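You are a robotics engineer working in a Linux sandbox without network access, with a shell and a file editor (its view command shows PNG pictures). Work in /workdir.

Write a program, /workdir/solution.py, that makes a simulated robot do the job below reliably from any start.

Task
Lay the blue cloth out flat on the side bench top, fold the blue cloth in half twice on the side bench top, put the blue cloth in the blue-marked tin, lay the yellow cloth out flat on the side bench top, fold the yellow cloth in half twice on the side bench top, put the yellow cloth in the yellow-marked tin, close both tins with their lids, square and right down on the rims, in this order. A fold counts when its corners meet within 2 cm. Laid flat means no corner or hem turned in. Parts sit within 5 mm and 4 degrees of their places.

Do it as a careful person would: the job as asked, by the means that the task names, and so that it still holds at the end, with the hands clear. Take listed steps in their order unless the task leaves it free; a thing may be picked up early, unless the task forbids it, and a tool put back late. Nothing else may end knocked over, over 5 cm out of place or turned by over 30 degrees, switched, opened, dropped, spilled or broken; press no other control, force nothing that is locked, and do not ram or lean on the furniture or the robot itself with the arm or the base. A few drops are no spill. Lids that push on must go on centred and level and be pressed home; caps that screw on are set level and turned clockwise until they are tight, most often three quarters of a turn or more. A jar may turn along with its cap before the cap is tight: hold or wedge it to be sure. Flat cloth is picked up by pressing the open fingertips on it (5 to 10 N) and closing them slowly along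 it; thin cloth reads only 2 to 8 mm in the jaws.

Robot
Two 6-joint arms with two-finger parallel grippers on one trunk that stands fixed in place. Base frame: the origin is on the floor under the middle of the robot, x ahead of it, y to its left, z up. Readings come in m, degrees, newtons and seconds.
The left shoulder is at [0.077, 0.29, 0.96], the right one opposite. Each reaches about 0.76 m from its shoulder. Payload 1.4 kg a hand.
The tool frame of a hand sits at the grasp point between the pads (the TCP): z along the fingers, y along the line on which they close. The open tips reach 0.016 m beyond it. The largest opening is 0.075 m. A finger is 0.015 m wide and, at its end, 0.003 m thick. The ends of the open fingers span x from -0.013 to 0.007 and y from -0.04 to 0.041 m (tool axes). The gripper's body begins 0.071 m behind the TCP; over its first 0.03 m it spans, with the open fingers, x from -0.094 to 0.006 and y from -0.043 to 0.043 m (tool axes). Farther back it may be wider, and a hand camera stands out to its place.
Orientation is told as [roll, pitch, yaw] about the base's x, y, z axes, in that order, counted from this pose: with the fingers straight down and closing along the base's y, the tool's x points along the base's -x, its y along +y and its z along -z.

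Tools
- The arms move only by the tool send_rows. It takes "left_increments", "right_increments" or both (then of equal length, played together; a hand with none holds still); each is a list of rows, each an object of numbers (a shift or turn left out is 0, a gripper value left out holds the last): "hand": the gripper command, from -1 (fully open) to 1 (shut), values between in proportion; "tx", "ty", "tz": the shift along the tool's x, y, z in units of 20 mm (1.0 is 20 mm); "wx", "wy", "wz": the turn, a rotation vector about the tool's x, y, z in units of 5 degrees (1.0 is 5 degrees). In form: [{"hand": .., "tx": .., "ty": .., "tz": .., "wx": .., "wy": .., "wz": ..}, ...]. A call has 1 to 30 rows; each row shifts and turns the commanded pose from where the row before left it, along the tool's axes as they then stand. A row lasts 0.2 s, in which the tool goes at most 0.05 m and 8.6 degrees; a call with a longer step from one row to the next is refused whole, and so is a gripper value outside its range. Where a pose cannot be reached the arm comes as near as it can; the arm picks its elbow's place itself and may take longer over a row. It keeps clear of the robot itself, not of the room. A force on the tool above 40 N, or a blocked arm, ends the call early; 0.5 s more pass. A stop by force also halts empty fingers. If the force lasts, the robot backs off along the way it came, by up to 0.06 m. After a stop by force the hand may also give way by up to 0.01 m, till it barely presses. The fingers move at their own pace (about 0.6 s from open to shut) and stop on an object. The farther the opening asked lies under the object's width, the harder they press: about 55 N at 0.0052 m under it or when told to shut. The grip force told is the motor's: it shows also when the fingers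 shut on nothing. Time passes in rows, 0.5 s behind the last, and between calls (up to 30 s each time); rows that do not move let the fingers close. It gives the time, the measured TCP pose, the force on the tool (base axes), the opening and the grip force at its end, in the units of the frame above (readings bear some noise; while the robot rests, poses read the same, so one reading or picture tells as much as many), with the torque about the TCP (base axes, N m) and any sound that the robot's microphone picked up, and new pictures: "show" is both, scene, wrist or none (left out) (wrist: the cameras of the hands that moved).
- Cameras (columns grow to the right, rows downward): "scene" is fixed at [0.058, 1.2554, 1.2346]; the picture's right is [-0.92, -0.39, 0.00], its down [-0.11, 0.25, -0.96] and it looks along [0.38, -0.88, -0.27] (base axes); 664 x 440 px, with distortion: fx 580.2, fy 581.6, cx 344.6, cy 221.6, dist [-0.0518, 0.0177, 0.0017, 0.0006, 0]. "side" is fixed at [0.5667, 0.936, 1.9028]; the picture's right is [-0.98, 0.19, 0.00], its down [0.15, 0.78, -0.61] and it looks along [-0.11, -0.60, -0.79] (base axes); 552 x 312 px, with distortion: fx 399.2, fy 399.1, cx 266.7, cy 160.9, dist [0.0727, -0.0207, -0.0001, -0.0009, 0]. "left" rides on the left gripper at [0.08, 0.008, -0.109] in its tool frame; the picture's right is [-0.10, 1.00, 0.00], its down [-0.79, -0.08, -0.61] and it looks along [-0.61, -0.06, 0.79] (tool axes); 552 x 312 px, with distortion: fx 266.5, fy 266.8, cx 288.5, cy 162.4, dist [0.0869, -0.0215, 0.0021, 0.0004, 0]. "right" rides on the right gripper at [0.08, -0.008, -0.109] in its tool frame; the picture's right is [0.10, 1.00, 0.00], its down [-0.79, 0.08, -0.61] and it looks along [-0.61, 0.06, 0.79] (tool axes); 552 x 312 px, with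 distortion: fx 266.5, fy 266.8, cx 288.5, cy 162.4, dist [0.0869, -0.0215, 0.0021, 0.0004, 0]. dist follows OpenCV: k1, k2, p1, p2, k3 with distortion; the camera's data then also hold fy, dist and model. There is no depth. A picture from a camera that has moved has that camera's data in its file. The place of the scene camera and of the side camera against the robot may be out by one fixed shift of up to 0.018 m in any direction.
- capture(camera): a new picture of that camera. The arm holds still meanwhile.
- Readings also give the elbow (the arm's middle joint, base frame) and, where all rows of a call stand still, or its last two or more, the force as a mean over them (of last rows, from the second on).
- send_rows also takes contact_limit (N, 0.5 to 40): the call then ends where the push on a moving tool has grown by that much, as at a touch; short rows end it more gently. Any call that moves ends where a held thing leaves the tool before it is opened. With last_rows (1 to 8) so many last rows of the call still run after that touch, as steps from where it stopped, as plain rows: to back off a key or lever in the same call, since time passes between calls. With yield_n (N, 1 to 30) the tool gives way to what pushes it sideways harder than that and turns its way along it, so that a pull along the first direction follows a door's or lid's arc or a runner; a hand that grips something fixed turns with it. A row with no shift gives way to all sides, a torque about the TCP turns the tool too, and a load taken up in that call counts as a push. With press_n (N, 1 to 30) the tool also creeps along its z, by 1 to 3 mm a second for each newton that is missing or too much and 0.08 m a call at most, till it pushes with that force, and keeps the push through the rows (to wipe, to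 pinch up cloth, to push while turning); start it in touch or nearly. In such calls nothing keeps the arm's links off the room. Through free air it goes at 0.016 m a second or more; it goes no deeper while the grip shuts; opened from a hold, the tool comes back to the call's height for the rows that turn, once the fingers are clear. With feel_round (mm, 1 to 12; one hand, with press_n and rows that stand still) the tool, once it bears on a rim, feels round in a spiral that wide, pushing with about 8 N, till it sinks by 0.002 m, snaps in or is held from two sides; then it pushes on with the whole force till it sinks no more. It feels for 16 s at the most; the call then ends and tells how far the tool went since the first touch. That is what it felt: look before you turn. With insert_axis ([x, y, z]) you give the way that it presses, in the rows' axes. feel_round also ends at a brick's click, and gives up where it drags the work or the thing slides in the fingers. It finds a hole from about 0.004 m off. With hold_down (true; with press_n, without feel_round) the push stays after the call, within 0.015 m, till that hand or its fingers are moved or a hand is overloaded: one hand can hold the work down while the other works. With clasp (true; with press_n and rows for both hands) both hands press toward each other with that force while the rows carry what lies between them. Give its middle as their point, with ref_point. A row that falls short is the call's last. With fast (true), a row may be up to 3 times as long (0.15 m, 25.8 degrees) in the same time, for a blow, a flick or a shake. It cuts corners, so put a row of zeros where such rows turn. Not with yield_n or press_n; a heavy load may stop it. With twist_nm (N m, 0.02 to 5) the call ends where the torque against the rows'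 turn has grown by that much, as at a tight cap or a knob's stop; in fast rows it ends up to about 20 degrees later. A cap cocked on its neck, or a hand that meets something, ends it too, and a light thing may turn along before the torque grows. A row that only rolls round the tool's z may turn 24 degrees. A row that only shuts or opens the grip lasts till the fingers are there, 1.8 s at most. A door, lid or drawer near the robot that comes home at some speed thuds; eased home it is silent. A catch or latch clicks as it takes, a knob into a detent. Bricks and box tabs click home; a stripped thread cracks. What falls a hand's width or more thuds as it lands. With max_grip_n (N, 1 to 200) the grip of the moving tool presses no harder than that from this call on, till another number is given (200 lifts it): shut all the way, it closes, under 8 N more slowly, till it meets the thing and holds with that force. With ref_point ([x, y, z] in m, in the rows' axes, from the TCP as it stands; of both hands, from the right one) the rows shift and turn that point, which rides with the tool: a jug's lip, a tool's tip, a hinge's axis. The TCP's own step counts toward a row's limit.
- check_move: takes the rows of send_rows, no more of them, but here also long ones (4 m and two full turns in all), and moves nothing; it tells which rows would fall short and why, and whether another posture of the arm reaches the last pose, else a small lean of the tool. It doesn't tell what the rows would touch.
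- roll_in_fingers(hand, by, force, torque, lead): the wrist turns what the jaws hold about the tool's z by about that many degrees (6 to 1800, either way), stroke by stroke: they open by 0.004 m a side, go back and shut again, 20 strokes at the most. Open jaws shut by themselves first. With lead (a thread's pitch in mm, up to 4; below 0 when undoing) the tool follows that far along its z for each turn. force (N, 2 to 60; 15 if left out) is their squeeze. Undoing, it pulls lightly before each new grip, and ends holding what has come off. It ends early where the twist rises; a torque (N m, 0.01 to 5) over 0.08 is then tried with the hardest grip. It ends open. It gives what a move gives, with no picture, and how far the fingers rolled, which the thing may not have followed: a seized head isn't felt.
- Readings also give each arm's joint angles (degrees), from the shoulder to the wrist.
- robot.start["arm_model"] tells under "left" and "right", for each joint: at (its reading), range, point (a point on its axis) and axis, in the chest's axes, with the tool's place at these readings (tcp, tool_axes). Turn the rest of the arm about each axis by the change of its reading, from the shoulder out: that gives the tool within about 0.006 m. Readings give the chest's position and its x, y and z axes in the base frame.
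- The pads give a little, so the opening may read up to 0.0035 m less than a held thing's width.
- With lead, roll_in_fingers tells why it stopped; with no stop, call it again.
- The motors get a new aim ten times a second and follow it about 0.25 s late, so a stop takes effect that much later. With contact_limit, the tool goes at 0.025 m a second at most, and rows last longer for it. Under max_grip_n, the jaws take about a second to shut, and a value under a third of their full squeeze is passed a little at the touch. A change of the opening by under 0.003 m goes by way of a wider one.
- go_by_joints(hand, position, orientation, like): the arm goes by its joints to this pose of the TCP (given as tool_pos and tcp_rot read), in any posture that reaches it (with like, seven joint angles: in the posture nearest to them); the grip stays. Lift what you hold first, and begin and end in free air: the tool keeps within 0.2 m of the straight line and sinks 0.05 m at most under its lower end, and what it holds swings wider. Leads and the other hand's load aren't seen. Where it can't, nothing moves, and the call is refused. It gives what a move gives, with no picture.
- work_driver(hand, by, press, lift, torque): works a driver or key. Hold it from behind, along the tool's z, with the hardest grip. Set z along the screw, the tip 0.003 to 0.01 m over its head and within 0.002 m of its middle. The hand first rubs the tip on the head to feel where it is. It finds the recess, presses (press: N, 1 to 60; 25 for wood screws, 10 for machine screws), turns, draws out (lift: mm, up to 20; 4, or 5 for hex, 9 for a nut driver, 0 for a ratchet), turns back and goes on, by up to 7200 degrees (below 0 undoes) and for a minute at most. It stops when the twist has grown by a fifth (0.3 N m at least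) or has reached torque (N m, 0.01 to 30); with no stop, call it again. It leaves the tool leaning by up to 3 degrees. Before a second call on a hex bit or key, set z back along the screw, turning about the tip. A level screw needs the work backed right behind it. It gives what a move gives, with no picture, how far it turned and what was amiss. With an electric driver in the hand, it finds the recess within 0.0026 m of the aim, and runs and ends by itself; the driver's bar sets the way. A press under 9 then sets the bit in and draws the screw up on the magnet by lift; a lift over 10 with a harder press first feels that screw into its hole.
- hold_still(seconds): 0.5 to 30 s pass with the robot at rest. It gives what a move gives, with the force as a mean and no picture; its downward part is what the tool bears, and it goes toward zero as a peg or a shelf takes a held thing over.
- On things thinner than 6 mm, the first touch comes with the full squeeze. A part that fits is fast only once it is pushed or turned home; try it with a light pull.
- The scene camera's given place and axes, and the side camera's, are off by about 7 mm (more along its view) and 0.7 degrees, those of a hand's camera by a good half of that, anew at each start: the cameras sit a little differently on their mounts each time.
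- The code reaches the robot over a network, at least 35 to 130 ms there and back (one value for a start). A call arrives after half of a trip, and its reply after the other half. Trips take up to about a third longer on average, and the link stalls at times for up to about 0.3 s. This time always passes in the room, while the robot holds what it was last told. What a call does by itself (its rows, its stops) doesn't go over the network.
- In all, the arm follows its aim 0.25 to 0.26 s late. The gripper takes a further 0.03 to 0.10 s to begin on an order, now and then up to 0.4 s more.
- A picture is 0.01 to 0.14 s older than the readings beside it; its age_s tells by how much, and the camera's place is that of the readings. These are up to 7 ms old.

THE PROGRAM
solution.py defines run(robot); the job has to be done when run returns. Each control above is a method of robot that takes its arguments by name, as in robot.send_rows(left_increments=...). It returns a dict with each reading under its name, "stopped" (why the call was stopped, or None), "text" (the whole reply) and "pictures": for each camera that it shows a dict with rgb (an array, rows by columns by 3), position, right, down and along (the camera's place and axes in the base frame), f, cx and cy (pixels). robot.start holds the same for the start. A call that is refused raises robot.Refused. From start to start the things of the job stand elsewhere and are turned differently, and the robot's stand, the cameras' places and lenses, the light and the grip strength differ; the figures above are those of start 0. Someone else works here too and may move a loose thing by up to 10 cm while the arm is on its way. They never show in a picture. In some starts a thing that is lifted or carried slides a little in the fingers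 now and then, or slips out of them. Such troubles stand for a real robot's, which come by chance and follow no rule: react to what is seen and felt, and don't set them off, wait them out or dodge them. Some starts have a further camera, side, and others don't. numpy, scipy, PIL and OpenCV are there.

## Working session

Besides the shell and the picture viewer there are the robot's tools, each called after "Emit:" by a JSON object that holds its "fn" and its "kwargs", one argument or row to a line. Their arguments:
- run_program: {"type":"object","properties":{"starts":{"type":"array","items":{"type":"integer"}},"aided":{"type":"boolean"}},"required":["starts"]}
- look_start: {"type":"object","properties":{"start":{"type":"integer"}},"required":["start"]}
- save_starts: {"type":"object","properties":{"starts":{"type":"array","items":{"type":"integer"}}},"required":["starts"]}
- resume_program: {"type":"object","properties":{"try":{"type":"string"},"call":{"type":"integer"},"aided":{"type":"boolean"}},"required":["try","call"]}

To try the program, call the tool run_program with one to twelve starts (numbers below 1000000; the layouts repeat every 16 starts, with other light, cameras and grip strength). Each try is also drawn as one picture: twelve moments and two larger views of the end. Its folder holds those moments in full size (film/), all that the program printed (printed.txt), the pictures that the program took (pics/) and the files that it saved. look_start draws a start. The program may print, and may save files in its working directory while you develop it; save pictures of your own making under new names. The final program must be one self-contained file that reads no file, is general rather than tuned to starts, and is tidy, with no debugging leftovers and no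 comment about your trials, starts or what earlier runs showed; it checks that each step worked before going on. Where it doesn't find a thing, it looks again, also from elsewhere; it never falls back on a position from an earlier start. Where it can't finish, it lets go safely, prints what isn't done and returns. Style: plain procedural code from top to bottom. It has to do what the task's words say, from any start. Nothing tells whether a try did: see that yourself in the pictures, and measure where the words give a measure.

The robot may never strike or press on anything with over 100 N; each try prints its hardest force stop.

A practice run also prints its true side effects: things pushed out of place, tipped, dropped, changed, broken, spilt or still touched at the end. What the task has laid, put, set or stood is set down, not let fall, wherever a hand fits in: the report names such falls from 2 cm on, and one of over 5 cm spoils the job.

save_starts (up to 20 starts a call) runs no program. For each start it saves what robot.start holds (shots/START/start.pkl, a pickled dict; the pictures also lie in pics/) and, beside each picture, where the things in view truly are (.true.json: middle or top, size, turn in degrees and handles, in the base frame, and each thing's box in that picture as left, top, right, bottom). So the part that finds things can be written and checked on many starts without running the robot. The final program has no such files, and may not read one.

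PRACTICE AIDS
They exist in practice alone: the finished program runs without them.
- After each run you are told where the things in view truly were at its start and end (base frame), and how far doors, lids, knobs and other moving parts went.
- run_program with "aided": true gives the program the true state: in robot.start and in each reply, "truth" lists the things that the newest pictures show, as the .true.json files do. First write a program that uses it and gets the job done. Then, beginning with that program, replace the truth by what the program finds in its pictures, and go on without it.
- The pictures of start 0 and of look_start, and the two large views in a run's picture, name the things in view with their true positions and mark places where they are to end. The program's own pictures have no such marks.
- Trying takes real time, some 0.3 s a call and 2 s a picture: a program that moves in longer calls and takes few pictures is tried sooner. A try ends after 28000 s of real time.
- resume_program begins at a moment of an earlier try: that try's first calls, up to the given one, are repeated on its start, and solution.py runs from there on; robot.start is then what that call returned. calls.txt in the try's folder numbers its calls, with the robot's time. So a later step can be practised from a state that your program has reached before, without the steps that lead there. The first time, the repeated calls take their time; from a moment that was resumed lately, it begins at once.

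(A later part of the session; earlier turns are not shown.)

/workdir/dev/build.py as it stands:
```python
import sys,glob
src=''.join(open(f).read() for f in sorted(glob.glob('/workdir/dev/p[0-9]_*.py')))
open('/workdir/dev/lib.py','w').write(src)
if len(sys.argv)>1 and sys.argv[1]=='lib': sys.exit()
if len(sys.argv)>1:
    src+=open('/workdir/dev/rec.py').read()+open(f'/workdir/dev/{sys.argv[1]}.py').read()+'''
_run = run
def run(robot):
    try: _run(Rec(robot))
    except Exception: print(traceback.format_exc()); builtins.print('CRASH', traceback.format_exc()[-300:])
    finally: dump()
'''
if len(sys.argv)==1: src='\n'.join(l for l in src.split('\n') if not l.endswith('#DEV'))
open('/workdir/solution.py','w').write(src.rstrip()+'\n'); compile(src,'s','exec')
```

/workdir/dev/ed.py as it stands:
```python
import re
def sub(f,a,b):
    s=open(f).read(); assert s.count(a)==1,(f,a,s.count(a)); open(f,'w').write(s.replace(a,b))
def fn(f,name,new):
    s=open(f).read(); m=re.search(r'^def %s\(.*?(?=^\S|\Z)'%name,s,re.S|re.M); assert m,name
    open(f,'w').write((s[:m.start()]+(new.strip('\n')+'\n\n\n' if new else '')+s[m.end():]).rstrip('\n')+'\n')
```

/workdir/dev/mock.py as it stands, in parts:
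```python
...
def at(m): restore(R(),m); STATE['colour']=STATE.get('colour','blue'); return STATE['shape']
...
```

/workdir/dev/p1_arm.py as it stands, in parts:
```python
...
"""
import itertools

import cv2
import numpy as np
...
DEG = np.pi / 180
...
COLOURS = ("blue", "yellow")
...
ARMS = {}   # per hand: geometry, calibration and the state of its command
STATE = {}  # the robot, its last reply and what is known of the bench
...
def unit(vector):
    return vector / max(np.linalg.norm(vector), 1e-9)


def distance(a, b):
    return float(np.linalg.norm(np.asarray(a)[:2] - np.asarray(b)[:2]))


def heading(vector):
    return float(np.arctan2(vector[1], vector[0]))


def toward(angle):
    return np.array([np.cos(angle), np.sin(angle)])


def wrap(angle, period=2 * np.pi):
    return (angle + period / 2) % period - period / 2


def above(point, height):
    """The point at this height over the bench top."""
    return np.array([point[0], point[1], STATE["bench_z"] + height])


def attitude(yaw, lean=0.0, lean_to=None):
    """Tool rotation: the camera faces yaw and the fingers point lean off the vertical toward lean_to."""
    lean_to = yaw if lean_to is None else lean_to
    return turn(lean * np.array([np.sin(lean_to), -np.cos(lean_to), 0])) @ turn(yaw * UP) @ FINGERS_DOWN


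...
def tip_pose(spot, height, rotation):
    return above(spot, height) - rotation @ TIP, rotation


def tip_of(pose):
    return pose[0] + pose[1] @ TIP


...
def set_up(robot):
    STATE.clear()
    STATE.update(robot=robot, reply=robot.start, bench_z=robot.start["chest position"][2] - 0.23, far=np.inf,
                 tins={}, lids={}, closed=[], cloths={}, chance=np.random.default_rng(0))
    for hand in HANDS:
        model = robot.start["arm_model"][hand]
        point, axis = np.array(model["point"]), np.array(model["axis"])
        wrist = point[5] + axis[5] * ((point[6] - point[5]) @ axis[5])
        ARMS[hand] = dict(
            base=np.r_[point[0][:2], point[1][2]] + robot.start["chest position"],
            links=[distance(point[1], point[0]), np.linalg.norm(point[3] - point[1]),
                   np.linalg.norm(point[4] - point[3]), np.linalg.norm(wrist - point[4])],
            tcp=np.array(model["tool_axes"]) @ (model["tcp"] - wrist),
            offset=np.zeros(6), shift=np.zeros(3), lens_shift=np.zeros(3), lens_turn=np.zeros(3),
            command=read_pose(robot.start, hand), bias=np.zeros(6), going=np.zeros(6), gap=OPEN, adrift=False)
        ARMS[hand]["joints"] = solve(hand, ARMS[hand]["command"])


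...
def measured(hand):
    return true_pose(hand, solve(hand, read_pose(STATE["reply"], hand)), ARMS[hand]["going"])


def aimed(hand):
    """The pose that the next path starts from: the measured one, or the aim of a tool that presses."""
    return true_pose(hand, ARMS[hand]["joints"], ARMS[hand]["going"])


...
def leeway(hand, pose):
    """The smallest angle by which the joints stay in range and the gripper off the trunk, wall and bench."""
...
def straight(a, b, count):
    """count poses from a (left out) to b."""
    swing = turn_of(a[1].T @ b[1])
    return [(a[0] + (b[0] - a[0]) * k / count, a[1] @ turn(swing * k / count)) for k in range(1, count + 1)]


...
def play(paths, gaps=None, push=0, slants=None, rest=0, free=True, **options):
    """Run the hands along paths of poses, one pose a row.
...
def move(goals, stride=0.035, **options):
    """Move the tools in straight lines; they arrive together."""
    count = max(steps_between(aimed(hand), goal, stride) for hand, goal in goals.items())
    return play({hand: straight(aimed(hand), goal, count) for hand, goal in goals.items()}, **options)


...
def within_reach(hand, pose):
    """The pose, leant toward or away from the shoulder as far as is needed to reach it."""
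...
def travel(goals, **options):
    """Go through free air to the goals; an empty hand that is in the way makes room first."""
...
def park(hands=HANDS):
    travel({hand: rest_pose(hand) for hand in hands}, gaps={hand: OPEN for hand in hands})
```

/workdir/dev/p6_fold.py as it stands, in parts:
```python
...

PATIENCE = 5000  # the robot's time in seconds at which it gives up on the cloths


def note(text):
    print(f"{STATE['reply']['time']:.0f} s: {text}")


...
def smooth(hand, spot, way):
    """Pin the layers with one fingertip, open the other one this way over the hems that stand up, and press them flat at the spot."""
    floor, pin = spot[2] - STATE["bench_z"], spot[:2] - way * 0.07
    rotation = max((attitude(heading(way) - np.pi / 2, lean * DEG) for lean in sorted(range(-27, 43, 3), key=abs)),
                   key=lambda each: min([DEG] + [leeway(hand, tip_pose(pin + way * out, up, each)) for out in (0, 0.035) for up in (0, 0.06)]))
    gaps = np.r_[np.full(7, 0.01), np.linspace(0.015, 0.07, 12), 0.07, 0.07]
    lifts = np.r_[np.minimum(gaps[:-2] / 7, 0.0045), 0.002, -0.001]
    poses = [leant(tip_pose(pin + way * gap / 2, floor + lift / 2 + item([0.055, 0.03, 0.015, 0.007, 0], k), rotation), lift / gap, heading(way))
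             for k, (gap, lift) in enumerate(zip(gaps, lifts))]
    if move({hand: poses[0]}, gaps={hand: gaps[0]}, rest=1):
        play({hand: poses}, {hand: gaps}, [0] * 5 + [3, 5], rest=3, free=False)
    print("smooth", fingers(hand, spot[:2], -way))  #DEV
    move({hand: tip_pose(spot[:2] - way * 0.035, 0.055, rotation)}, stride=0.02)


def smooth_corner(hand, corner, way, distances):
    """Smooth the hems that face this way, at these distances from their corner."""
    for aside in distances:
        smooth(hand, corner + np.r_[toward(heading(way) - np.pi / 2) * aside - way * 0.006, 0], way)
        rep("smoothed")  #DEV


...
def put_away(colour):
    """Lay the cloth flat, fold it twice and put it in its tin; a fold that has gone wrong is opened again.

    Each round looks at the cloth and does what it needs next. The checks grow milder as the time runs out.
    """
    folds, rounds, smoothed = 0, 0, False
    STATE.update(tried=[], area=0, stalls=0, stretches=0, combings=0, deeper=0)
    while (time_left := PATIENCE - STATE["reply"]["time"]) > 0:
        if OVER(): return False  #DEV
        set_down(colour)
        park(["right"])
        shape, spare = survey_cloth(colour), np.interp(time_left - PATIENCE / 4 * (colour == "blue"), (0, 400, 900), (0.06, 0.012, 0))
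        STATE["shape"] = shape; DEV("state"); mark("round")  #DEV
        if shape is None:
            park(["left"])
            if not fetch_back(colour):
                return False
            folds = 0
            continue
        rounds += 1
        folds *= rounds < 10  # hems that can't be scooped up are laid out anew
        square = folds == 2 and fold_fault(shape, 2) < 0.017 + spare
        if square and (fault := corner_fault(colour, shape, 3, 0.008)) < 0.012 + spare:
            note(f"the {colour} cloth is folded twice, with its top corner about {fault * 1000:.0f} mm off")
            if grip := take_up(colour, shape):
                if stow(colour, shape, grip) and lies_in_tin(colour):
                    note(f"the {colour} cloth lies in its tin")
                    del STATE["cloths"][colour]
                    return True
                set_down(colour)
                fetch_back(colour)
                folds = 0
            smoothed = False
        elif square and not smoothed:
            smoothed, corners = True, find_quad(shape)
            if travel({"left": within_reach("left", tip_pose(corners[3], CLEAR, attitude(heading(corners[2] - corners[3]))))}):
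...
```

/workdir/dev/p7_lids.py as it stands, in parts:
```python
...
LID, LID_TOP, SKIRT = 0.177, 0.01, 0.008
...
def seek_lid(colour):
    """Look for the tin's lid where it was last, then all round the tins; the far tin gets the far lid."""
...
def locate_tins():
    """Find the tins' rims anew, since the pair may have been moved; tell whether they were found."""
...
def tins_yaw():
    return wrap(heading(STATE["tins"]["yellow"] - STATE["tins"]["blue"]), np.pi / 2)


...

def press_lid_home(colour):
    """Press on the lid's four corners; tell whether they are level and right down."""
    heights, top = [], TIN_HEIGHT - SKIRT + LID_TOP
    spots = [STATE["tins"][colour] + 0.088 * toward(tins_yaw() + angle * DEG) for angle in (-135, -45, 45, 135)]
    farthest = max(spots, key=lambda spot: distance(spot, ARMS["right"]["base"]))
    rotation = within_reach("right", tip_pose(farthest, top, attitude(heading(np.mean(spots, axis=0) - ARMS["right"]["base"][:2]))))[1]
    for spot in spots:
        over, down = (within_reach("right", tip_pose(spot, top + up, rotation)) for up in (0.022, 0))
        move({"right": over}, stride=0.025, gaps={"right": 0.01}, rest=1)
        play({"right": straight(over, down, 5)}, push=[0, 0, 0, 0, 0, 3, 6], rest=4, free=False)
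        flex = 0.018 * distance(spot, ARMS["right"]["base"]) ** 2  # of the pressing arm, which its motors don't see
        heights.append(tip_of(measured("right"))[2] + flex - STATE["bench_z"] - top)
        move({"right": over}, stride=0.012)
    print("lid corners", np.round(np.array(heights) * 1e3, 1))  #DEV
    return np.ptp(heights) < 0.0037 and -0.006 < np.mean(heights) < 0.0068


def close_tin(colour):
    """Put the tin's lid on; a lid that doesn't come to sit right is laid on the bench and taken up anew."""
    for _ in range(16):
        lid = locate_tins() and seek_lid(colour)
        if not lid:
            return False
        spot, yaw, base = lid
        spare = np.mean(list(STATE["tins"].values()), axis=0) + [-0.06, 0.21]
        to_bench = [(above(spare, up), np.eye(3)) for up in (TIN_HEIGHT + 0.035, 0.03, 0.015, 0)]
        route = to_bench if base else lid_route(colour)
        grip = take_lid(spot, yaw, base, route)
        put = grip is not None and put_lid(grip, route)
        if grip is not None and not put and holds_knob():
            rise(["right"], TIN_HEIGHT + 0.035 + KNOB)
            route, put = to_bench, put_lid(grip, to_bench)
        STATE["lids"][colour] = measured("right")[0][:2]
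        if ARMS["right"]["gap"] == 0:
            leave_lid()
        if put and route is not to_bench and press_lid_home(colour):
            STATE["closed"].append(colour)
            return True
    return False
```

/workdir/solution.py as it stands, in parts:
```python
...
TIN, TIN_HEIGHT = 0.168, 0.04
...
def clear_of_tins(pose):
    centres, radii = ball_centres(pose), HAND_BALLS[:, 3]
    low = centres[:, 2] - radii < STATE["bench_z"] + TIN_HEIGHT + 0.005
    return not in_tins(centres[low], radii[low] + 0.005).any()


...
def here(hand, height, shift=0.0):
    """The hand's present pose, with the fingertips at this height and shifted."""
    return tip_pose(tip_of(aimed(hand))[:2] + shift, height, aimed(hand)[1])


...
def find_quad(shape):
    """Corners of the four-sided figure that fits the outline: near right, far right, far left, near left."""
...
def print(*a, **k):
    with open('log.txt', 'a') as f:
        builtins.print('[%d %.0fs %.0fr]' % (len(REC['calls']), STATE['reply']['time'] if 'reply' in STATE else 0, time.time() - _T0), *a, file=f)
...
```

Emit:
{"fn": "run_program", "kwargs": {
  "starts": [64,66,67,71,73,74,76,60,70,83,81,89],
  "aided": true
}}

```text
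start 64: the program ran to its end; ended at 776 s after 423 calls; force stops 0; side effects: none; picture: runs/090_start64/film.png
truly, at the start (base frame, m): blue cloth middle [0.391, 0.293, 0.744], its own corners [[0.364, 0.39, 0.733], [0.393, 0.325, 0.731], [0.427, 0.254, 0.742], [0.334, 0.336, 0.731]], 29% lying open; side bench top top [0.534, -0.04, 0.73], turned -90.0 degrees; blue-marked tin top [0.404, -0.22, 0.733], turned -90.0 degrees; yellow cloth middle [0.631, 0.311, 0.746], its own corners [[0.539, 0.385, 0.738], [0.576, 0.339, 0.731], [0.733, 0.276, 0.731], [0.698, 0.356, 0.732]], 30% lying open; yellow-marked tin top [0.586, -0.22, 0.733], turned -90.0 degrees; square tin lid middle [0.395, -0.431, 0.747], turned -93.0 degrees; square tin lid middle [0.638, -0.43, 0.747], turned 92.0 degrees; strapped tin pair middle [0.495, -0.22, 0.75], turned -90.0 degrees
truly, at the end (base frame, m): blue cloth middle [0.387, 0.025, 0.733], its own corners [[0.334, 0.082, 0.739], [0.338, 0.088, 0.731], [0.339, 0.081, 0.748], [0.337, 0.087, 0.745]], 27% lying open; side bench top top [0.534, -0.04, 0.73], turned -90.0 degrees; blue-marked tin top [0.404, -0.22, 0.733], turned -90.0 degrees; yellow cloth middle [0.631, 0.311, 0.746], its own corners [[0.539, 0.385, 0.738], [0.576, 0.339, 0.731], [0.733, 0.276, 0.731], [0.698, 0.356, 0.732]], 30% lying open; yellow-marked tin top [0.586, -0.22, 0.733], turned -90.0 degrees; square tin lid middle [0.395, -0.431, 0.747], turned -93.0 degrees; square tin lid middle [0.638, -0.43, 0.747], turned 92.0 degrees; strapped tin pair middle [0.495, -0.22, 0.75], turned -90.0 degrees

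start 66: the program ran to its end; ended at 790 s after 401 calls; force stops 0; side effects: none; picture: runs/090_start66/film.png
truly, at the start (base frame, m): blue cloth middle [0.307, 0.226, 0.745], its own corners [[0.269, 0.335, 0.731], [0.321, 0.257, 0.731], [0.359, 0.08, 0.731], [0.24, 0.247, 0.733]], 42% lying open; side bench top top [0.484, -0.04, 0.73], turned -90.0 degrees; blue-marked tin top [0.354, -0.22, 0.733], turned -90.0 degrees; yellow cloth middle [0.537, 0.342, 0.744], its own corners [[0.426, 0.349, 0.731], [0.479, 0.336, 0.731], [0.64, 0.364, 0.731], [0.564, 0.425, 0.731]], 31% lying open; yellow-marked tin top [0.536, -0.22, 0.733], turned -90.0 degrees; square tin lid middle [0.396, -0.425, 0.747], turned -178.0 degrees; square tin lid middle [0.645, -0.42, 0.747], turned 7.0 degrees; strapped tin pair middle [0.445, -0.22, 0.75], turned -90.0 degrees
truly, at the end (base frame, m): blue cloth middle [0.398, 0.142, 0.737], its own corners [[0.338, 0.088, 0.731], [0.356, 0.253, 0.754], [0.348, 0.243, 0.733], [0.377, 0.088, 0.731]], 43% lying open; side bench top top [0.484, -0.04, 0.73], turned -90.0 degrees; blue-marked tin top [0.354, -0.22, 0.733], turned -90.0 degrees; yellow cloth middle [0.537, 0.342, 0.744], its own corners [[0.426, 0.349, 0.731], [0.479, 0.336, 0.731], [0.64, 0.364, 0.731], [0.564, 0.425, 0.731]], 31% lying open; yellow-marked tin top [0.536, -0.22, 0.733], turned -90.0 degrees; square tin lid middle [0.396, -0.425, 0.747], turned -178.0 degrees; square tin lid middle [0.645, -0.42, 0.747], turned 7.0 degrees; strapped tin pair middle [0.445, -0.22, 0.75], turned -90.0 degrees

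start 67: the program ran to its end; ended at 737 s after 380 calls; force stops 0; side effects: none; picture: runs/090_start67/film.png
truly, at the start (base frame, m): blue cloth middle [0.424, 0.277, 0.746], its own corners [[0.38, 0.375, 0.731], [0.444, 0.299, 0.731], [0.45, 0.131, 0.749], [0.364, 0.331, 0.731]], 36% lying open; side bench top top [0.534, -0.04, 0.73], turned -90.0 degrees; blue-marked tin top [0.404, -0.22, 0.733], turned -90.0 degrees; yellow cloth middle [0.658, 0.287, 0.741], its own corners [[0.542, 0.34, 0.734], [0.587, 0.294, 0.731], [0.758, 0.257, 0.731], [0.744, 0.356, 0.731]], 39% lying open; yellow-marked tin top [0.586, -0.22, 0.733], turned -90.0 degrees; square tin lid middle [0.422, -0.431, 0.747], turned -99.0 degrees; square tin lid middle [0.666, -0.428, 0.747], turned -169.0 degrees; strapped tin pair middle [0.495, -0.22, 0.75], turned -90.0 degrees
truly, at the end (base frame, m): blue cloth middle [0.448, 0.062, 0.732], its own corners [[0.561, -0.067, 0.733], [0.318, -0.048, 0.731], [0.333, 0.192, 0.731], [0.579, 0.175, 0.731]], 99% lying open; side bench top top [0.534, -0.04, 0.73], turned -90.0 degrees; blue-marked tin top [0.404, -0.22, 0.733], turned -90.0 degrees; yellow cloth middle [0.658, 0.287, 0.741], its own corners [[0.542, 0.34, 0.734], [0.587, 0.294, 0.731], [0.758, 0.257, 0.731], [0.744, 0.356, 0.731]], 39% lying open; yellow-marked tin top [0.586, -0.22, 0.733], turned -90.0 degrees; square tin lid middle [0.422, -0.431, 0.747], turned -99.0 degrees; square tin lid middle [0.666, -0.428, 0.747], turned -169.0 degrees; strapped tin pair middle [0.495, -0.22, 0.75], turned -90.0 degrees

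start 71: the program ran to its end; ended at 772 s after 390 calls; force stops 0; side effects: none; picture: runs/090_start71/film.png
truly, at the start (base frame, m): blue cloth middle [0.321, 0.336, 0.748], its own corners [[0.307, 0.439, 0.731], [0.319, 0.364, 0.731], [0.355, 0.255, 0.731], [0.27, 0.391, 0.731]], 30% lying open; side bench top top [0.484, -0.04, 0.73], turned -90.0 degrees; blue-marked tin top [0.354, -0.22, 0.733], turned -90.0 degrees; yellow cloth middle [0.598, 0.325, 0.744], its own corners [[0.49, 0.326, 0.735], [0.536, 0.302, 0.731], [0.724, 0.27, 0.731], [0.629, 0.424, 0.731]], 37% lying open; yellow-marked tin top [0.536, -0.22, 0.733], turned -90.0 degrees; square tin lid middle [0.344, -0.415, 0.747], turned -94.0 degrees; square tin lid middle [0.62, -0.419, 0.747], turned -96.0 degrees; strapped tin pair middle [0.445, -0.22, 0.75], turned -90.0 degrees
truly, at the end (base frame, m): blue cloth middle [0.407, 0.064, 0.733], its own corners [[0.349, -0.055, 0.743], [0.353, 0.187, 0.731], [0.353, 0.185, 0.731], [0.356, -0.055, 0.731]], 50% lying open; side bench top top [0.484, -0.04, 0.73], turned -90.0 degrees; blue-marked tin top [0.354, -0.22, 0.733], turned -90.0 degrees; yellow cloth middle [0.598, 0.325, 0.744], its own corners [[0.49, 0.326, 0.735], [0.536, 0.302, 0.731], [0.724, 0.27, 0.731], [0.629, 0.424, 0.731]], 37% lying open; yellow-marked tin top [0.536, -0.22, 0.733], turned -90.0 degrees; square tin lid middle [0.344, -0.415, 0.747], turned -94.0 degrees; square tin lid middle [0.62, -0.419, 0.747], turned -96.0 degrees; strapped tin pair middle [0.445, -0.22, 0.75], turned -90.0 degrees

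start 73: the program ran to its end; ended at 761 s after 405 calls; force stops 0; side effects: none; picture: runs/090_start73/film.png
truly, at the start (base frame, m): blue cloth middle [0.427, 0.18, 0.746], its own corners [[0.399, 0.284, 0.731], [0.412, 0.207, 0.731], [0.438, 0.054, 0.78], [0.374, 0.233, 0.731]], 33% lying open; side bench top top [0.534, -0.09, 0.73], turned -90.0 degrees; blue-marked tin top [0.404, -0.27, 0.733], turned -90.0 degrees; yellow cloth middle [0.669, 0.225, 0.744], its own corners [[0.571, 0.286, 0.734], [0.595, 0.222, 0.731], [0.757, 0.194, 0.731], [0.76, 0.288, 0.732]], 38% lying open; yellow-marked tin top [0.586, -0.27, 0.733], turned -90.0 degrees; square tin lid middle [0.384, -0.486, 0.747], turned -95.0 degrees; square tin lid middle [0.652, -0.471, 0.747], turned -98.0 degrees; strapped tin pair middle [0.495, -0.27, 0.75], turned -90.0 degrees
truly, at the end (base frame, m): blue cloth middle [0.387, -0.017, 0.736], its own corners [[0.361, 0.065, 0.736], [0.343, 0.051, 0.731], [0.345, 0.052, 0.731], [0.374, 0.05, 0.741]], 26% lying open; side bench top top [0.534, -0.09, 0.73], turned -90.0 degrees; blue-marked tin top [0.404, -0.27, 0.733], turned -90.0 degrees; yellow cloth middle [0.669, 0.225, 0.744], its own corners [[0.571, 0.286, 0.734], [0.595, 0.222, 0.731], [0.757, 0.194, 0.731], [0.76, 0.288, 0.732]], 38% lying open; yellow-marked tin top [0.586, -0.27, 0.733], turned -90.0 degrees; square tin lid middle [0.384, -0.486, 0.747], turned -95.0 degrees; square tin lid middle [0.652, -0.471, 0.747], turned -98.0 degrees; strapped tin pair middle [0.495, -0.27, 0.75], turned -90.0 degrees

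start 74: the program ran to its end; ended at 812 s after 437 calls; force stops 0; side effects: none; picture: runs/090_start74/film.png
truly, at the start (base frame, m): blue cloth middle [0.312, 0.219, 0.747], its own corners [[0.277, 0.302, 0.731], [0.298, 0.254, 0.733], [0.345, 0.179, 0.75], [0.261, 0.262, 0.731]], 28% lying open; side bench top top [0.484, -0.04, 0.73], turned -90.0 degrees; blue-marked tin top [0.354, -0.22, 0.733], turned -90.0 degrees; yellow cloth middle [0.494, 0.258, 0.747], its own corners [[0.381, 0.281, 0.736], [0.438, 0.251, 0.731], [0.593, 0.273, 0.731], [0.544, 0.329, 0.742]], 26% lying open; yellow-marked tin top [0.536, -0.22, 0.733], turned -90.0 degrees; square tin lid middle [0.327, -0.416, 0.747], turned -88.0 degrees; square tin lid middle [0.583, -0.432, 0.747], turned -85.0 degrees; strapped tin pair middle [0.445, -0.22, 0.75], turned -90.0 degrees
truly, at the end (base frame, m): blue cloth middle [0.383, 0.009, 0.734], its own corners [[0.329, 0.075, 0.733], [0.342, 0.072, 0.732], [0.337, 0.068, 0.742], [0.333, 0.074, 0.738]], 26% lying open; side bench top top [0.484, -0.04, 0.73], turned -90.0 degrees; blue-marked tin top [0.354, -0.22, 0.733], turned -90.0 degrees; yellow cloth middle [0.494, 0.258, 0.747], its own corners [[0.381, 0.281, 0.736], [0.438, 0.251, 0.731], [0.593, 0.273, 0.731], [0.544, 0.329, 0.742]], 26% lying open; yellow-marked tin top [0.536, -0.22, 0.733], turned -90.0 degrees; square tin lid middle [0.327, -0.416, 0.747], turned -88.0 degrees; square tin lid middle [0.583, -0.432, 0.747], turned -85.0 degrees; strapped tin pair middle [0.445, -0.22, 0.75], turned -90.0 degrees

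start 76: the program ran to its end; ended at 799 s after 421 calls; force stops 0; side effects: none; picture: runs/090_start76/film.png
truly, at the start (base frame, m): blue cloth middle [0.378, 0.237, 0.743], its own corners [[0.348, 0.342, 0.731], [0.391, 0.269, 0.731], [0.391, 0.083, 0.731], [0.307, 0.282, 0.731]], 44% lying open; side bench top top [0.484, -0.04, 0.73], turned -90.0 degrees; blue-marked tin top [0.354, -0.22, 0.733], turned -90.0 degrees; yellow cloth middle [0.578, 0.267, 0.741], its own corners [[0.479, 0.34, 0.731], [0.529, 0.294, 0.731], [0.65, 0.243, 0.731], [0.651, 0.326, 0.731]], 34% lying open; yellow-marked tin top [0.536, -0.22, 0.733], turned -90.0 degrees; square tin lid middle [0.327, -0.425, 0.747], turned -89.0 degrees; square tin lid middle [0.549, -0.42, 0.747], turned -88.0 degrees; strapped tin pair middle [0.445, -0.22, 0.75], turned -90.0 degrees
truly, at the end (base frame, m): blue cloth middle [0.413, 0.06, 0.732], its own corners [[0.293, -0.052, 0.732], [0.311, 0.189, 0.731], [0.515, 0.174, 0.731], [0.533, -0.064, 0.733]], 91% lying open; side bench top top [0.484, -0.04, 0.73], turned -90.0 degrees; blue-marked tin top [0.354, -0.22, 0.733], turned -90.0 degrees; yellow cloth middle [0.578, 0.267, 0.741], its own corners [[0.479, 0.34, 0.731], [0.529, 0.294, 0.731], [0.65, 0.243, 0.731], [0.651, 0.326, 0.731]], 34% lying open; yellow-marked tin top [0.536, -0.22, 0.733], turned -90.0 degrees; square tin lid middle [0.327, -0.425, 0.747], turned -89.0 degrees; square tin lid middle [0.549, -0.42, 0.747], turned -88.0 degrees; strapped tin pair middle [0.445, -0.22, 0.75], turned -90.0 degrees

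start 60: the program ran to its end; ended at 741 s after 402 calls; force stops 0; side effects: none; picture: runs/090_start60/film.png
truly, at the start (base frame, m): blue cloth middle [0.378, 0.237, 0.743], its own corners [[0.348, 0.342, 0.731], [0.391, 0.269, 0.731], [0.391, 0.083, 0.731], [0.307, 0.282, 0.731]], 44% lying open; side bench top top [0.484, -0.04, 0.73], turned -90.0 degrees; blue-marked tin top [0.354, -0.22, 0.733], turned -90.0 degrees; yellow cloth middle [0.578, 0.267, 0.741], its own corners [[0.479, 0.34, 0.731], [0.529, 0.294, 0.731], [0.65, 0.243, 0.731], [0.651, 0.326, 0.731]], 34% lying open; yellow-marked tin top [0.536, -0.22, 0.733], turned -90.0 degrees; square tin lid middle [0.327, -0.425, 0.747], turned -89.0 degrees; square tin lid middle [0.549, -0.42, 0.747], turned -88.0 degrees; strapped tin pair middle [0.445, -0.22, 0.75], turned -90.0 degrees
truly, at the end (base frame, m): blue cloth middle [0.352, -0.233, 0.737], its own corners [[0.301, -0.18, 0.747], [0.304, -0.177, 0.747], [0.3, -0.173, 0.74], [0.299, -0.174, 0.736]], 26% lying open; side bench top top [0.484, -0.04, 0.73], turned -90.0 degrees; blue-marked tin top [0.354, -0.22, 0.733], turned -90.0 degrees; yellow cloth middle [0.403, 0.115, 0.739], its own corners [[0.346, 0.255, 0.737], [0.416, 0.136, 0.731], [0.424, -0.041, 0.731], [0.456, 0.074, 0.739]], 41% lying open; yellow-marked tin top [0.536, -0.22, 0.733], turned -90.0 degrees; square tin lid middle [0.327, -0.425, 0.747], turned -89.0 degrees; square tin lid middle [0.549, -0.42, 0.747], turned -88.0 degrees; strapped tin pair middle [0.445, -0.22, 0.75], turned -90.0 degrees

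start 70: the program ran to its end; ended at 1035 s after 538 calls; force stops 0; side effects: none; picture: runs/090_start70/film.png
truly, at the start (base frame, m): blue cloth middle [0.386, 0.224, 0.745], its own corners [[0.341, 0.307, 0.731], [0.382, 0.243, 0.731], [0.387, 0.202, 0.757], [0.324, 0.278, 0.731]], 31% lying open; side bench top top [0.534, -0.14, 0.73], turned -90.0 degrees; blue-marked tin top [0.404, -0.32, 0.733], turned -90.0 degrees; yellow cloth middle [0.571, 0.174, 0.748], its own corners [[0.51, 0.262, 0.731], [0.531, 0.204, 0.731], [0.648, 0.132, 0.733], [0.535, 0.2, 0.758]], 21% lying open; yellow-marked tin top [0.586, -0.32, 0.733], turned -90.0 degrees; square tin lid middle [0.398, -0.525, 0.747], turned -80.0 degrees; square tin lid middle [0.645, -0.525, 0.747], turned -100.0 degrees; strapped tin pair middle [0.495, -0.32, 0.75], turned -90.0 degrees
truly, at the end (base frame, m): blue cloth middle [0.386, 0.224, 0.745], its own corners [[0.341, 0.307, 0.731], [0.382, 0.243, 0.731], [0.387, 0.202, 0.757], [0.324, 0.278, 0.731]], 31% lying open; side bench top top [0.534, -0.14, 0.73], turned -90.0 degrees; blue-marked tin top [0.388, -0.309, 0.733], turned -91.0 degrees; yellow cloth middle [0.571, 0.174, 0.748], its own corners [[0.51, 0.262, 0.731], [0.531, 0.204, 0.731], [0.648, 0.132, 0.733], [0.535, 0.2, 0.758]], 21% lying open; yellow-marked tin top [0.57, -0.311, 0.733], turned -91.0 degrees; square tin lid middle [0.39, -0.311, 0.78], turned -91.0 degrees; square tin lid middle [0.572, -0.312, 0.78], turned -90.0 degrees; strapped tin pair middle [0.479, -0.31, 0.75], turned -91.0 degrees

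start 83: the program ran to its end; ended at 281 s after 140 calls; force stops 0; side effects: none; picture: runs/090_start83/film.png
truly, at the start (base frame, m): blue cloth middle [0.424, 0.277, 0.746], its own corners [[0.38, 0.375, 0.731], [0.444, 0.299, 0.731], [0.45, 0.131, 0.749], [0.364, 0.331, 0.731]], 36% lying open; side bench top top [0.534, -0.04, 0.73], turned -90.0 degrees; blue-marked tin top [0.404, -0.22, 0.733], turned -90.0 degrees; yellow cloth middle [0.658, 0.287, 0.741], its own corners [[0.542, 0.34, 0.734], [0.587, 0.294, 0.731], [0.758, 0.257, 0.731], [0.744, 0.356, 0.731]], 39% lying open; yellow-marked tin top [0.586, -0.22, 0.733], turned -90.0 degrees; square tin lid middle [0.422, -0.431, 0.747], turned -99.0 degrees; square tin lid middle [0.666, -0.428, 0.747], turned -169.0 degrees; strapped tin pair middle [0.495, -0.22, 0.75], turned -90.0 degrees
truly, at the end (base frame, m): blue cloth middle [0.424, 0.277, 0.746], its own corners [[0.38, 0.375, 0.731], [0.444, 0.299, 0.731], [0.45, 0.131, 0.749], [0.364, 0.331, 0.731]], 36% lying open; side bench top top [0.534, -0.04, 0.73], turned -90.0 degrees; blue-marked tin top [0.403, -0.218, 0.733], turned -91.0 degrees; yellow cloth middle [0.658, 0.287, 0.741], its own corners [[0.542, 0.34, 0.734], [0.587, 0.294, 0.731], [0.758, 0.257, 0.731], [0.744, 0.356, 0.731]], 39% lying open; yellow-marked tin top [0.585, -0.219, 0.733], turned -91.0 degrees; square tin lid middle [0.404, -0.217, 0.78], turned -91.0 degrees; square tin lid middle [0.587, -0.222, 0.78], turned 180.0 degrees; strapped tin pair middle [0.494, -0.218, 0.75], turned -91.0 degrees

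start 81: the program ran to its end; ended at 279 s after 145 calls; force stops 0; side effects: none; picture: runs/090_start81/film.png
truly, at the start (base frame, m): blue cloth middle [0.357, 0.35, 0.745], its own corners [[0.324, 0.455, 0.731], [0.368, 0.383, 0.731], [0.375, 0.291, 0.76], [0.292, 0.393, 0.731]], 31% lying open; side bench top top [0.534, 0.01, 0.73], turned -90.0 degrees; blue-marked tin top [0.404, -0.17, 0.733], turned -90.0 degrees; yellow cloth middle [0.638, 0.291, 0.746], its own corners [[0.534, 0.35, 0.735], [0.576, 0.297, 0.731], [0.74, 0.247, 0.731], [0.714, 0.344, 0.731]], 32% lying open; yellow-marked tin top [0.586, -0.17, 0.733], turned -90.0 degrees; square tin lid middle [0.395, -0.374, 0.747], turned -80.0 degrees; square tin lid middle [0.666, -0.364, 0.747], turned -92.0 degrees; strapped tin pair middle [0.495, -0.17, 0.75], turned -90.0 degrees
truly, at the end (base frame, m): blue cloth middle [0.357, 0.35, 0.745], its own corners [[0.324, 0.455, 0.731], [0.368, 0.383, 0.731], [0.375, 0.291, 0.76], [0.292, 0.393, 0.731]], 31% lying open; side bench top top [0.534, 0.01, 0.73], turned -90.0 degrees; blue-marked tin top [0.403, -0.169, 0.733], turned -90.0 degrees; yellow cloth middle [0.638, 0.291, 0.746], its own corners [[0.534, 0.35, 0.735], [0.576, 0.297, 0.731], [0.74, 0.247, 0.731], [0.714, 0.344, 0.731]], 32% lying open; yellow-marked tin top [0.585, -0.17, 0.733], turned -90.0 degrees; square tin lid middle [0.405, -0.171, 0.78], turned -90.0 degrees; square tin lid middle [0.588, -0.17, 0.78], turned -90.0 degrees; strapped tin pair middle [0.494, -0.169, 0.75], turned -90.0 degrees

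start 89: the program ran to its end; ended at 307 s after 158 calls; force stops 0; side effects: none; picture: runs/090_start89/film.png
truly, at the start (base frame, m): blue cloth middle [0.427, 0.18, 0.746], its own corners [[0.399, 0.284, 0.731], [0.412, 0.207, 0.731], [0.438, 0.054, 0.78], [0.374, 0.233, 0.731]], 33% lying open; side bench top top [0.534, -0.09, 0.73], turned -90.0 degrees; blue-marked tin top [0.404, -0.27, 0.733], turned -90.0 degrees; yellow cloth middle [0.669, 0.225, 0.744], its own corners [[0.571, 0.286, 0.734], [0.595, 0.222, 0.731], [0.757, 0.194, 0.731], [0.76, 0.288, 0.732]], 38% lying open; yellow-marked tin top [0.586, -0.27, 0.733], turned -90.0 degrees; square tin lid middle [0.384, -0.486, 0.747], turned -95.0 degrees; square tin lid middle [0.652, -0.471, 0.747], turned -98.0 degrees; strapped tin pair middle [0.495, -0.27, 0.75], turned -90.0 degrees
truly, at the end (base frame, m): blue cloth middle [0.427, 0.18, 0.746], its own corners [[0.399, 0.284, 0.731], [0.412, 0.207, 0.731], [0.438, 0.054, 0.78], [0.374, 0.233, 0.731]], 33% lying open; side bench top top [0.534, -0.09, 0.73], turned -90.0 degrees; blue-marked tin top [0.402, -0.268, 0.733], turned -90.0 degrees; yellow cloth middle [0.669, 0.225, 0.744], its own corners [[0.571, 0.286, 0.734], [0.595, 0.222, 0.731], [0.757, 0.194, 0.731], [0.76, 0.288, 0.732]], 38% lying open; yellow-marked tin top [0.584, -0.269, 0.733], turned -90.0 degrees; square tin lid middle [0.405, -0.269, 0.78], turned -90.0 degrees; square tin lid middle [0.586, -0.268, 0.78], turned -90.0 degrees; strapped tin pair middle [0.493, -0.269, 0.75], turned -90.0 degrees
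```

```bash
cd /workdir/dev; ./O 090 64 66 67 71 73 74 76 60 | sed -E 's/ NOTE tilt [-0-9.]+//g; s/ NOTE track [^]]*\] [^]]*\]//g; s/ NOTE brushed [-0-9.,]+ F [-0-9,]*/ br/g; s/ a\[[^]]*\]//g; s/ at \[[-0-9,]*\]//; s/ \[[-0-9,]*\]\+/ /g; s/ fill / /g; s/E corner/C/g; s/ [lr][12]\.[0-9]//g; s/ P[-+]\/[0-9]+//g; s/not done.*//'; for s in 70 83 81 89; do echo == $s; grep -v "tins moved" ../runs/090_start$s/log.txt | sed -E 's/ [0-9]+s [0-9]+r//; s/ \[ ?[-0-9. ]*\]$//; s/array//g' | cut -c1-100 | head -48; grep "lid corners" ../runs/090_start$s/log.txt; done
```

```text
== 64 |80 S29 r7.2 l3.2 L |131 S35 r3.2 L |173 S46 l0.0 L |240 S54 L
284 S94 z[14 1 3 1] w12 g[1 4 6 11] CUTR str
314 S95 z[14 1 4 1] w10 g[1 2 7 10] str
342 S97 z[14 1 5 1] w7 g[1 1 4 8] NOTE centred -4
   fold1 pairs 16 [0,11,-12] 7 [5,-3,-4] |382 S51 E 1 [122 250] 0.97 C s1.00 d8 r16 C s1.00 d4 r16 l3.2 LB 0 264
   drawn all 18 [[-3,-3,9],[1,4,1],[3,-3,18],[0,2,15]] 
== 66 |80 S42 L
129 S86 z[2 1 1 2] w50 g[3 5 6 7] L
172 S95 z[3 1 1 3] w18 g[2 6 1 0] str str
211 S97 z[3 1 1 5] w13 g[0 6 1 2] str
237 S100 z[4 1 1 5] w1 g[1 4 1 1] str
260 S100 z[4 1 1 5] w0 g[1 5 0 0] NOTE centred 2
   fold1 pairs 9 [8,0,5] 7 [-7,1,1] |305 S48 E 1 [123 245] 0.97 C s1.00 d8 r13 C s1.00 d3 r14 l3.0 LB 0 264
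   drawn all 14 [[-5,4,1],[3,-6,6],[1,-1,5],[2,4,6]] |358 S25 E 2 [122 125] 0.98 C s0.99 d13 r15 |383 S26 E 2 [125 125] 0.96 C s1.00 d13 r15 E 1 [125 125] 0.96 
== 67 |80 S36 L |130 S73 l0.0 L
189 S94 z[4 1 1 0] w25 g[1 8 1 14] comb3 br
229 S95 z[5 1 1 1] w14 g[1 11 1 8] comb1 br
273 S96 z[5 1 1 1] w12 g[7 0 8 1] str str
314 S100 z[3 1 1 1] w1 g[2 1 3 2] NOTE centred -4 r6.8
351 S83 z[3 1 1 1] E 1 [207 241] 0.98 w38 g[4 0 2 3] str str 
== 71 |80 S30 L |128 S68 l0.0 L
183 S87 z[1 1 1 2] w50 g[11 5 18 1] comb0 br
228 S95 z[1 1 1 5] w18 g[8 1 17 1] comb2 br
271 S96 z[1 1 1 6] w9 g[0 3 2 5] str str
310 S100 z[1 1 1 5] w-5 g[0 1 0 2] NOTE centred -0
   fold1 pairs 3 [1,-3,0] 6 [6,1,0] |351 S51 E 1 [125 247] 0.98 C s1.00 d1 r15 C s1.00 d3 r11 l8.1 LB 264 0 CUTR CUTR CUTR laid back pairs 2 [0,-2,0] 14 [7,0,-12] top 20 0.5 
== 73 |80 S33 L |129 S37 L |172 S55 r0.0 L
235 S94 z[1 1 3 1] w14 g[3 7 13 1] comb2 br
278 S95 z[1 1 2 1] w21 g[2 4 8 1] str str
319 S100 z[3 1 3 1] w-3 g[1 2 1 1] NOTE centred 0
   fold1 pairs 4 [3,3,0] 11 [11,-1,-1] |360 S52 E 1 [126 249] 0.97 C s1.00 d2 r17 C s1.00 d7 r16 LB 0 224
   drawn all 33 [[5,10,7],[-13,-3,1],[-11,-2,1],[18,-5,11]] 
== 74 |80 S28 CUTR |113 S29 r3.2 L |179 S47 L
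229 S82 z[1 1 1 8] w37 g[1 5 16 9] comb3 br 
273 S90 z[1 1 1 5] w31 g[1 4 15 8] comb3 br
317 S94 z[1 1 2 5] w17 g[0 5 7 1] str str
354 S100 z[1 1 1 5] w-3 g[0 1 5 0] NOTE centred 1
   fold1 pairs 9 [7,-5,-1] 6 [5,-2,-3] |394 S51 E 1 [126 253] 0.95 C s1.00 d3 r19 C s1.00 d5 r16 l3.0 LB 0 264
   drawn all 14 [[-6,3,3],[7,0,2],[2,-5,12],[-2,2,8]] 
== 76 |83 S44 L
131 S89 z[1 1 1 1] w45 g[2 18 2 8] comb1 br
176 S95 z[1 1 2 1] w20 g[5 2 8 3] str str
215 S100 z[1 1 2 1] w-3 g[3 1 3 1] NOTE centred -1
   fold1 pairs 7 [-7,-1,1] 3 [-3,1,0] |258 S53 E 1 [124 247] 0.98 C s1.00 d1 r17 C s1.00 d3 r18 l3.0 LB 0 264
   drawn all 22 [[-6,-3,11],[-3,6,18],[0,-4,1],[9,0,1]] |313 S28 E 2 [130 132] 0.92 E 1 [130 132] 0.92 l6.7 |342 S33 L
390 S92 z[5 1 1 4] w26 g[7 11 19 6] comb2 br 
== 60 |83 S44 L |130 S76 L
178 S95 z[3 1 7 1] w16 g[8 1 5 6] str str
216 S98 z[1 1 2 2] w4 g[4 2 3 2] NOTE centred -1
   fold1 pairs 8 [-8,1,2] 7 [-3,6,0] |261 S52 E 1 [124 246] 0.97 C s1.00 d1 r11 C s1.00 d7 r15 l6.1 LB 0 264
   drawn all 16 [[1,-5,15],[2,-1,16],[-4,4,3],[1,2,1]] |315 S27 E 2 [124 125] 0.97 C s0.98 d9 r13 r3.0 LB 0 264
   stowed all 13 [[0,-4,17],[3,-1,17],[-1,3,10],[-2,2,6]] in tin? 0 [True, True, True] |385 S34 l6.1 
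== 70
[60] calibrated on 1198 sightings, misfit 0.28, bench top at 0.727
[73] lid [ 659. -521.] [-0.2 -0.6] 2 3
[76] knob [] lean 48 leeway 4.5
[103] lid corners
[116] lid [ 595. -314.] [-1.5 -0.7] 34 3
[119] knob [([-1. ,  1.1])] lean 26 leeway 12.5
[142] lid [ 441. -107.] [-0.8 -0.5] 2 3
[145] knob [([3.2, 3.2])] lean 30 leeway 11.7
[170] lid corners
[182] lid [ 591. -314.] [-1.8 -0.3] 34 3
[185] knob [([-0.9,  1.4])] lean 26 leeway 14.5
[192] move cut short: stopped in row 13 (right hand): the held thing left the tool; the commanded po
[207] lid [ 494. -179.] [-1.8 -2. ] 26 3
[210] knob [([0.9, 2.4])] lean 6 leeway 13.1
[234] lid [ 436. -108.] [-1. -1.] 0 3
[237] knob [([3.2, 2.8])] lean 28 leeway 11.7
[263] lid corners
[276] lid [ 592. -314.] [-1.8 -0.3] 30 3
[279] knob [([0.7, 3.1])] lean 26 leeway 14.0
[302] lid [438. -99.] [-0.7 -0. ] 2 3
[305] knob [([3. , 1.4])] lean 28 leeway 11.7
[311] move cut short: stopped in row 6 (right hand): the held thing left the tool; the commanded pos
[326] lid [439. -98.] [-1.5 -0.5] 0 3
[329] knob [([2.9, 3.3])] lean 28 leeway 11.7
[356] lid corners
[369] lid [ 590. -311.] [-1.8  0. ] 32 3
[372] knob [([-0.1,  1.4])] lean 26 leeway 15.2
[397] lid [ 435. -102.] [-1.  -0.7] 0 3
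[400] knob [([2.5, 2.6])] lean 28 leeway 11.7
[424] lid corners
[437] lid [ 587. -310.] [-1.7  0.5] 34 3
[440] knob [([-0.9,  0.6])] lean 24 leeway 12.4
[466] lid [432. -98.] [-0.5  1.3] 4 3
[469] knob [([2.2, 1.9])] lean 26 leeway 11.6
[494] lid corners
[494] yellow True
[507] lid [ 412. -523.] [ 0.5 -1.8] 6 3
[510] knob [([3.5, 1.8])] lean 0 leeway 10.3
[535] lid corners
[535] blue True
[538] cpu 47
[103 203s 304r] lid corners [7.4 7.3 6.7 7. ]
[170 332s 416r] lid corners [7.8 7.3 6.7 7. ]
[263 506s 556r] lid corners [7.6 6.8 6.5 6.9]
[356 682s 703r] lid corners [7.7 7.3 6.6 6.7]
[424 816s 804r] lid corners [7.5 6.8 6.4 6.7]
[494 952s 933r] lid corners [7.3 7.  6.2 6.5]
[535 1032s 1010r] lid corners [5.6 5.1 4.4 4.8]
== 83
[60] calibrated on 1098 sightings, misfit 0.23, bench top at 0.730
[73] lid [ 423. -424.] [-0.4  0.4] 4 3
[73] lid [ 667. -416.] [-1.7  0.1] 0 3
[76] knob [([-2.3,  0.4])] lean 46 leeway 5.3
[99] lid corners
[99] yellow True
[112] lid [ 423. -424.] [-0.6 -0. ] 2 3
[115] knob [([3. , 0.4])] lean 0 leeway 10.3
[138] lid corners
[138] blue True
[140] cpu 32
[99 201s 303r] lid corners [5.3 4.9 5.3 5.4]
[138 278s 372r] lid corners [3.2 2.9 3.3 3.7]
== 81
[63] calibrated on 1286 sightings, misfit 0.32, bench top at 0.728
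[76] lid [ 383. -373.] [-1.8 -0.2] 6 2
[76] lid [ 651. -364.] [-1.5  0.3] 0 3
[79] knob [([-51.7,  83.9]), ([-3.6, -1.7])] lean 38 leeway 8.6
[102] lid corners
[102] yellow True
[115] lid [ 382. -376.] [-1.2  0.2] 2 3
[118] knob [([2. , 0.4])] lean 0 leeway 10.3
[143] lid corners
[143] blue True
[145] cpu 34
[102 199s 305r] lid corners [3.6 2.4 2.2 4. ]
[143 276s 373r] lid corners [1.7 0.9 0.9 2.5]
== 89
[60] calibrated on 429 sightings, misfit 0.27, bench top at 0.729
[73] lid [ 651. -464.] [-2.3  0.7] -2 3
[73] lid [ 611. -758.] [12.2 -9.4] 24 2
[73] lid [ 611. -758.] [12.2 -9.4] 24 2
[76] knob [([-30.3, -19.1])] lean 42 leeway 6.9
[76] the lid isn't where it was seen
[89] lid [ 596. -496.] [-1.6  2.1] -2 3
[89] lid [ 385. -476.] [-1.7  0.3] 0 2
[92] knob [([ 0.7, -0.3])] lean 32 leeway 10.9
[116] lid corners
[116] yellow True
[129] lid [ 384. -477.] [-1.5 -0.7] 4 3
[132] knob [([ 5.2, -0.7])] lean 0 leeway 10.3
[156] lid corners
[156] blue True
[158] cpu 34
[116 227s 320r] lid corners [6.  5.5 6.2 6.2]
[156 304s 390r] lid corners [2.8 3.3 3.4 3.5]
```

```bash
cd /workdir/dev; python3 - <<'E'
from ed import *
sub('p1_arm.py','import itertools\n','import itertools\nimport time\n')
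sub('p1_arm.py','cloths={}, chance','cloths={}, began=time.time(), chance')
sub('p6_fold.py','''PATIENCE = 5000  # the robot's time in seconds at which it gives up on the cloths

''','''PATIENCE = 11000  # real seconds after which it gives up on the cloths


def time_left():
    return PATIENCE - (time.time() - STATE["began"])

''')
sub('p6_fold.py','''(time_left := PATIENCE - STATE["reply"]["time"]) > 0''','time_left() > 0')
sub('p6_fold.py','np.interp(time_left - PATIENCE / 4 * (colour == "blue"), (0, 400, 900)','np.interp(time_left() - PATIENCE / 4 * (colour == "blue"), (0, 800, 1800)')
sub('p6_fold.py','''                    note(f"the {colour} cloth lies in its tin")
''','''                    note(f"the {colour} cloth lies in its tin" + (", but time ran short and its folds may be off" if spare else ""))
''')
sub('p6_fold.py','attitude(heading(way) - np.pi / 2, lean * DEG) for lean','attitude(wrap(heading(way) - np.pi / 2, np.pi), lean * DEG) for lean')
sub('p6_fold.py','toward(heading(way) - np.pi / 2) * aside','toward(wrap(heading(way) - np.pi / 2, np.pi)) * aside')
fn('p7_lids.py','press_lid_home','''def feel_height(spot, expected, rotation):
    """Press the right fingertips on a spot; return how far above the expected height they come to rest."""
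    over, down = (within_reach("right", tip_pose(spot, expected + up, rotation)) for up in (0.022, 0))
    move({"right": over}, stride=0.025, gaps={"right": 0.01}, rest=1)
    play({"right": straight(over, down, 5)}, push=[0, 0, 0, 0, 0, 3, 6], rest=4, free=False)
    flex = 0.018 * distance(spot, ARMS["right"]["base"]) ** 2  # of the pressing arm, which its motors don't see
    height = tip_of(measured("right"))[2] + flex - STATE["bench_z"]
    move({"right": over}, stride=0.012)
    return height - expected


def press_lid_home(colour):
    """Press on the lid's four corners and then on the bench beside it; tell whether the corners are level and right down."""
    tin, top = STATE["tins"][colour], TIN_HEIGHT - SKIRT + LID_TOP
    spots = [tin + 0.088 * toward(tins_yaw() + angle * DEG) for angle in (-135, -45, 45, 135)]
    farthest = max(spots, key=lambda spot: distance(spot, ARMS["right"]["base"]))
    rotation = within_reach("right", tip_pose(farthest, top, attitude(heading(tin - ARMS["right"]["base"][:2]))))[1]
    heights = [feel_height(spot, top, rotation) for spot in spots]
    beside = tin + 0.15 * toward(tins_yaw() + np.pi / 2)
    move({"right": within_reach("right", tip_pose(beside, top + 0.022, rotation))}, stride=0.025)
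    bench = feel_height(beside, 0, rotation)
    note(f"the {colour}-marked tin's lid feels {(np.mean(heights) - bench) * 1000:.1f} mm high and {np.ptp(heights) * 1000:.1f} mm off level")
    return np.ptp(heights) < 0.0037 and abs(np.mean(heights) - np.clip(bench, 0, 0.006)) < 0.0058
''')
sub('p7_lids.py','lid = locate_tins() and seek_lid(colour)','lid = time_left() > -0.08 * PATIENCE and locate_tins() and seek_lid(colour)')
E
python3 build.py x_all; cat > /tmp/q5.py <<'E'
for m in ('089_start70/mark_827.pkl','089_start68/mark_502.pkl','089_start65/mark_665.pkl'):
    at(m); park()
    for c in COLOURS:
        travel({'right':within_reach('right',tip_pose(STATE['tins'][c],.1,attitude(0)))}); print(press_lid_home(c),tip_of(aimed('right')),clear_of_tins(here('right',0)),leeway('right',here('right',0))/DEG)
sh=at('090_start71/mark_351.pkl'); c=find_quad(sh); travel({'left':within_reach('left',tip_pose(c[0],.09,attitude(0)))}); smooth_corner('left',above(c[0],.003),unit(c[0]-c[3]),(.038,.016)); print(c[0],tip_of(aimed('left')),time_left())
E
python3 mock.py < /tmp/q5.py; python3 build.py; cd ..; python3 - <<'E'
import ast,builtins,re,symtable
s=open('solution.py').read(); t=ast.parse(s)
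top=symtable.symtable(s,'s','exec'); G={x.get_name() for x in top.get_symbols() if x.is_assigned() or x.is_imported() or x.is_namespace()}
def walk(tb):
    for x in tb.get_symbols():
        if x.is_global() and x.is_referenced() and x.get_name() not in G and not hasattr(builtins,x.get_name()): print('UNDEF',tb.get_name(),x.get_name())
    for c in tb.get_children(): walk(c)
walk(top)
loads={n.id for n in ast.walk(t) if isinstance(n,ast.Name) and isinstance(n.ctx,ast.Load)}
print('unused',G-loads)
for f in t.body:
    if isinstance(f,ast.FunctionDef):
        L={n.id for n in ast.walk(f) if isinstance(n,ast.Name) and isinstance(n.ctx,ast.Load)}
        S={n.id for n in ast.walk(f) if isinstance(n,ast.Name) and isinstance(n.ctx,ast.Store)}|{a.arg for a in f.args.args}
        if S-L-{'_'}: print('unused local',f.name,S-L-{'_'})
print(len(s.splitlines()),max(map(len,s.splitlines())),[l for l in s.splitlines() if 'print(' in l or 'DEV' in l or 'truth' in l or 'open(' in l])
print(sorted(set(re.findall(r'STATE\["(\w+)"\]',s))))
E
```

```text
unused {'run'}
unused local comb {'other'}
2148 148 ['    print(f"{STATE[\'reply\'][\'time\']:.0f} s: {text}")', '    print("not done: " + "; ".join(undone) if undone else "all steps done")']
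['area', 'began', 'bench_z', 'chance', 'closed', 'cloths', 'combings', 'deeper', 'far', 'lids', 'near', 'reply', 'robot', 'stalls', 'stretches', 'survey', 'tins', 'tried', 'wedged']
Traceback (most recent call last):
  File "/workdir/dev/mock.py", line 19, in <module>
    exec(sys.stdin.read())
    ~~~~^^^^^^^^^^^^^^^^^^
  File "<string>", line 2, in <module>
  File "<string>", line 409, in park
  File "<string>", line 391, in travel
  File "<string>", line 379, in regain
AttributeError: 'R' object has no attribute 'go_by_joints'
```

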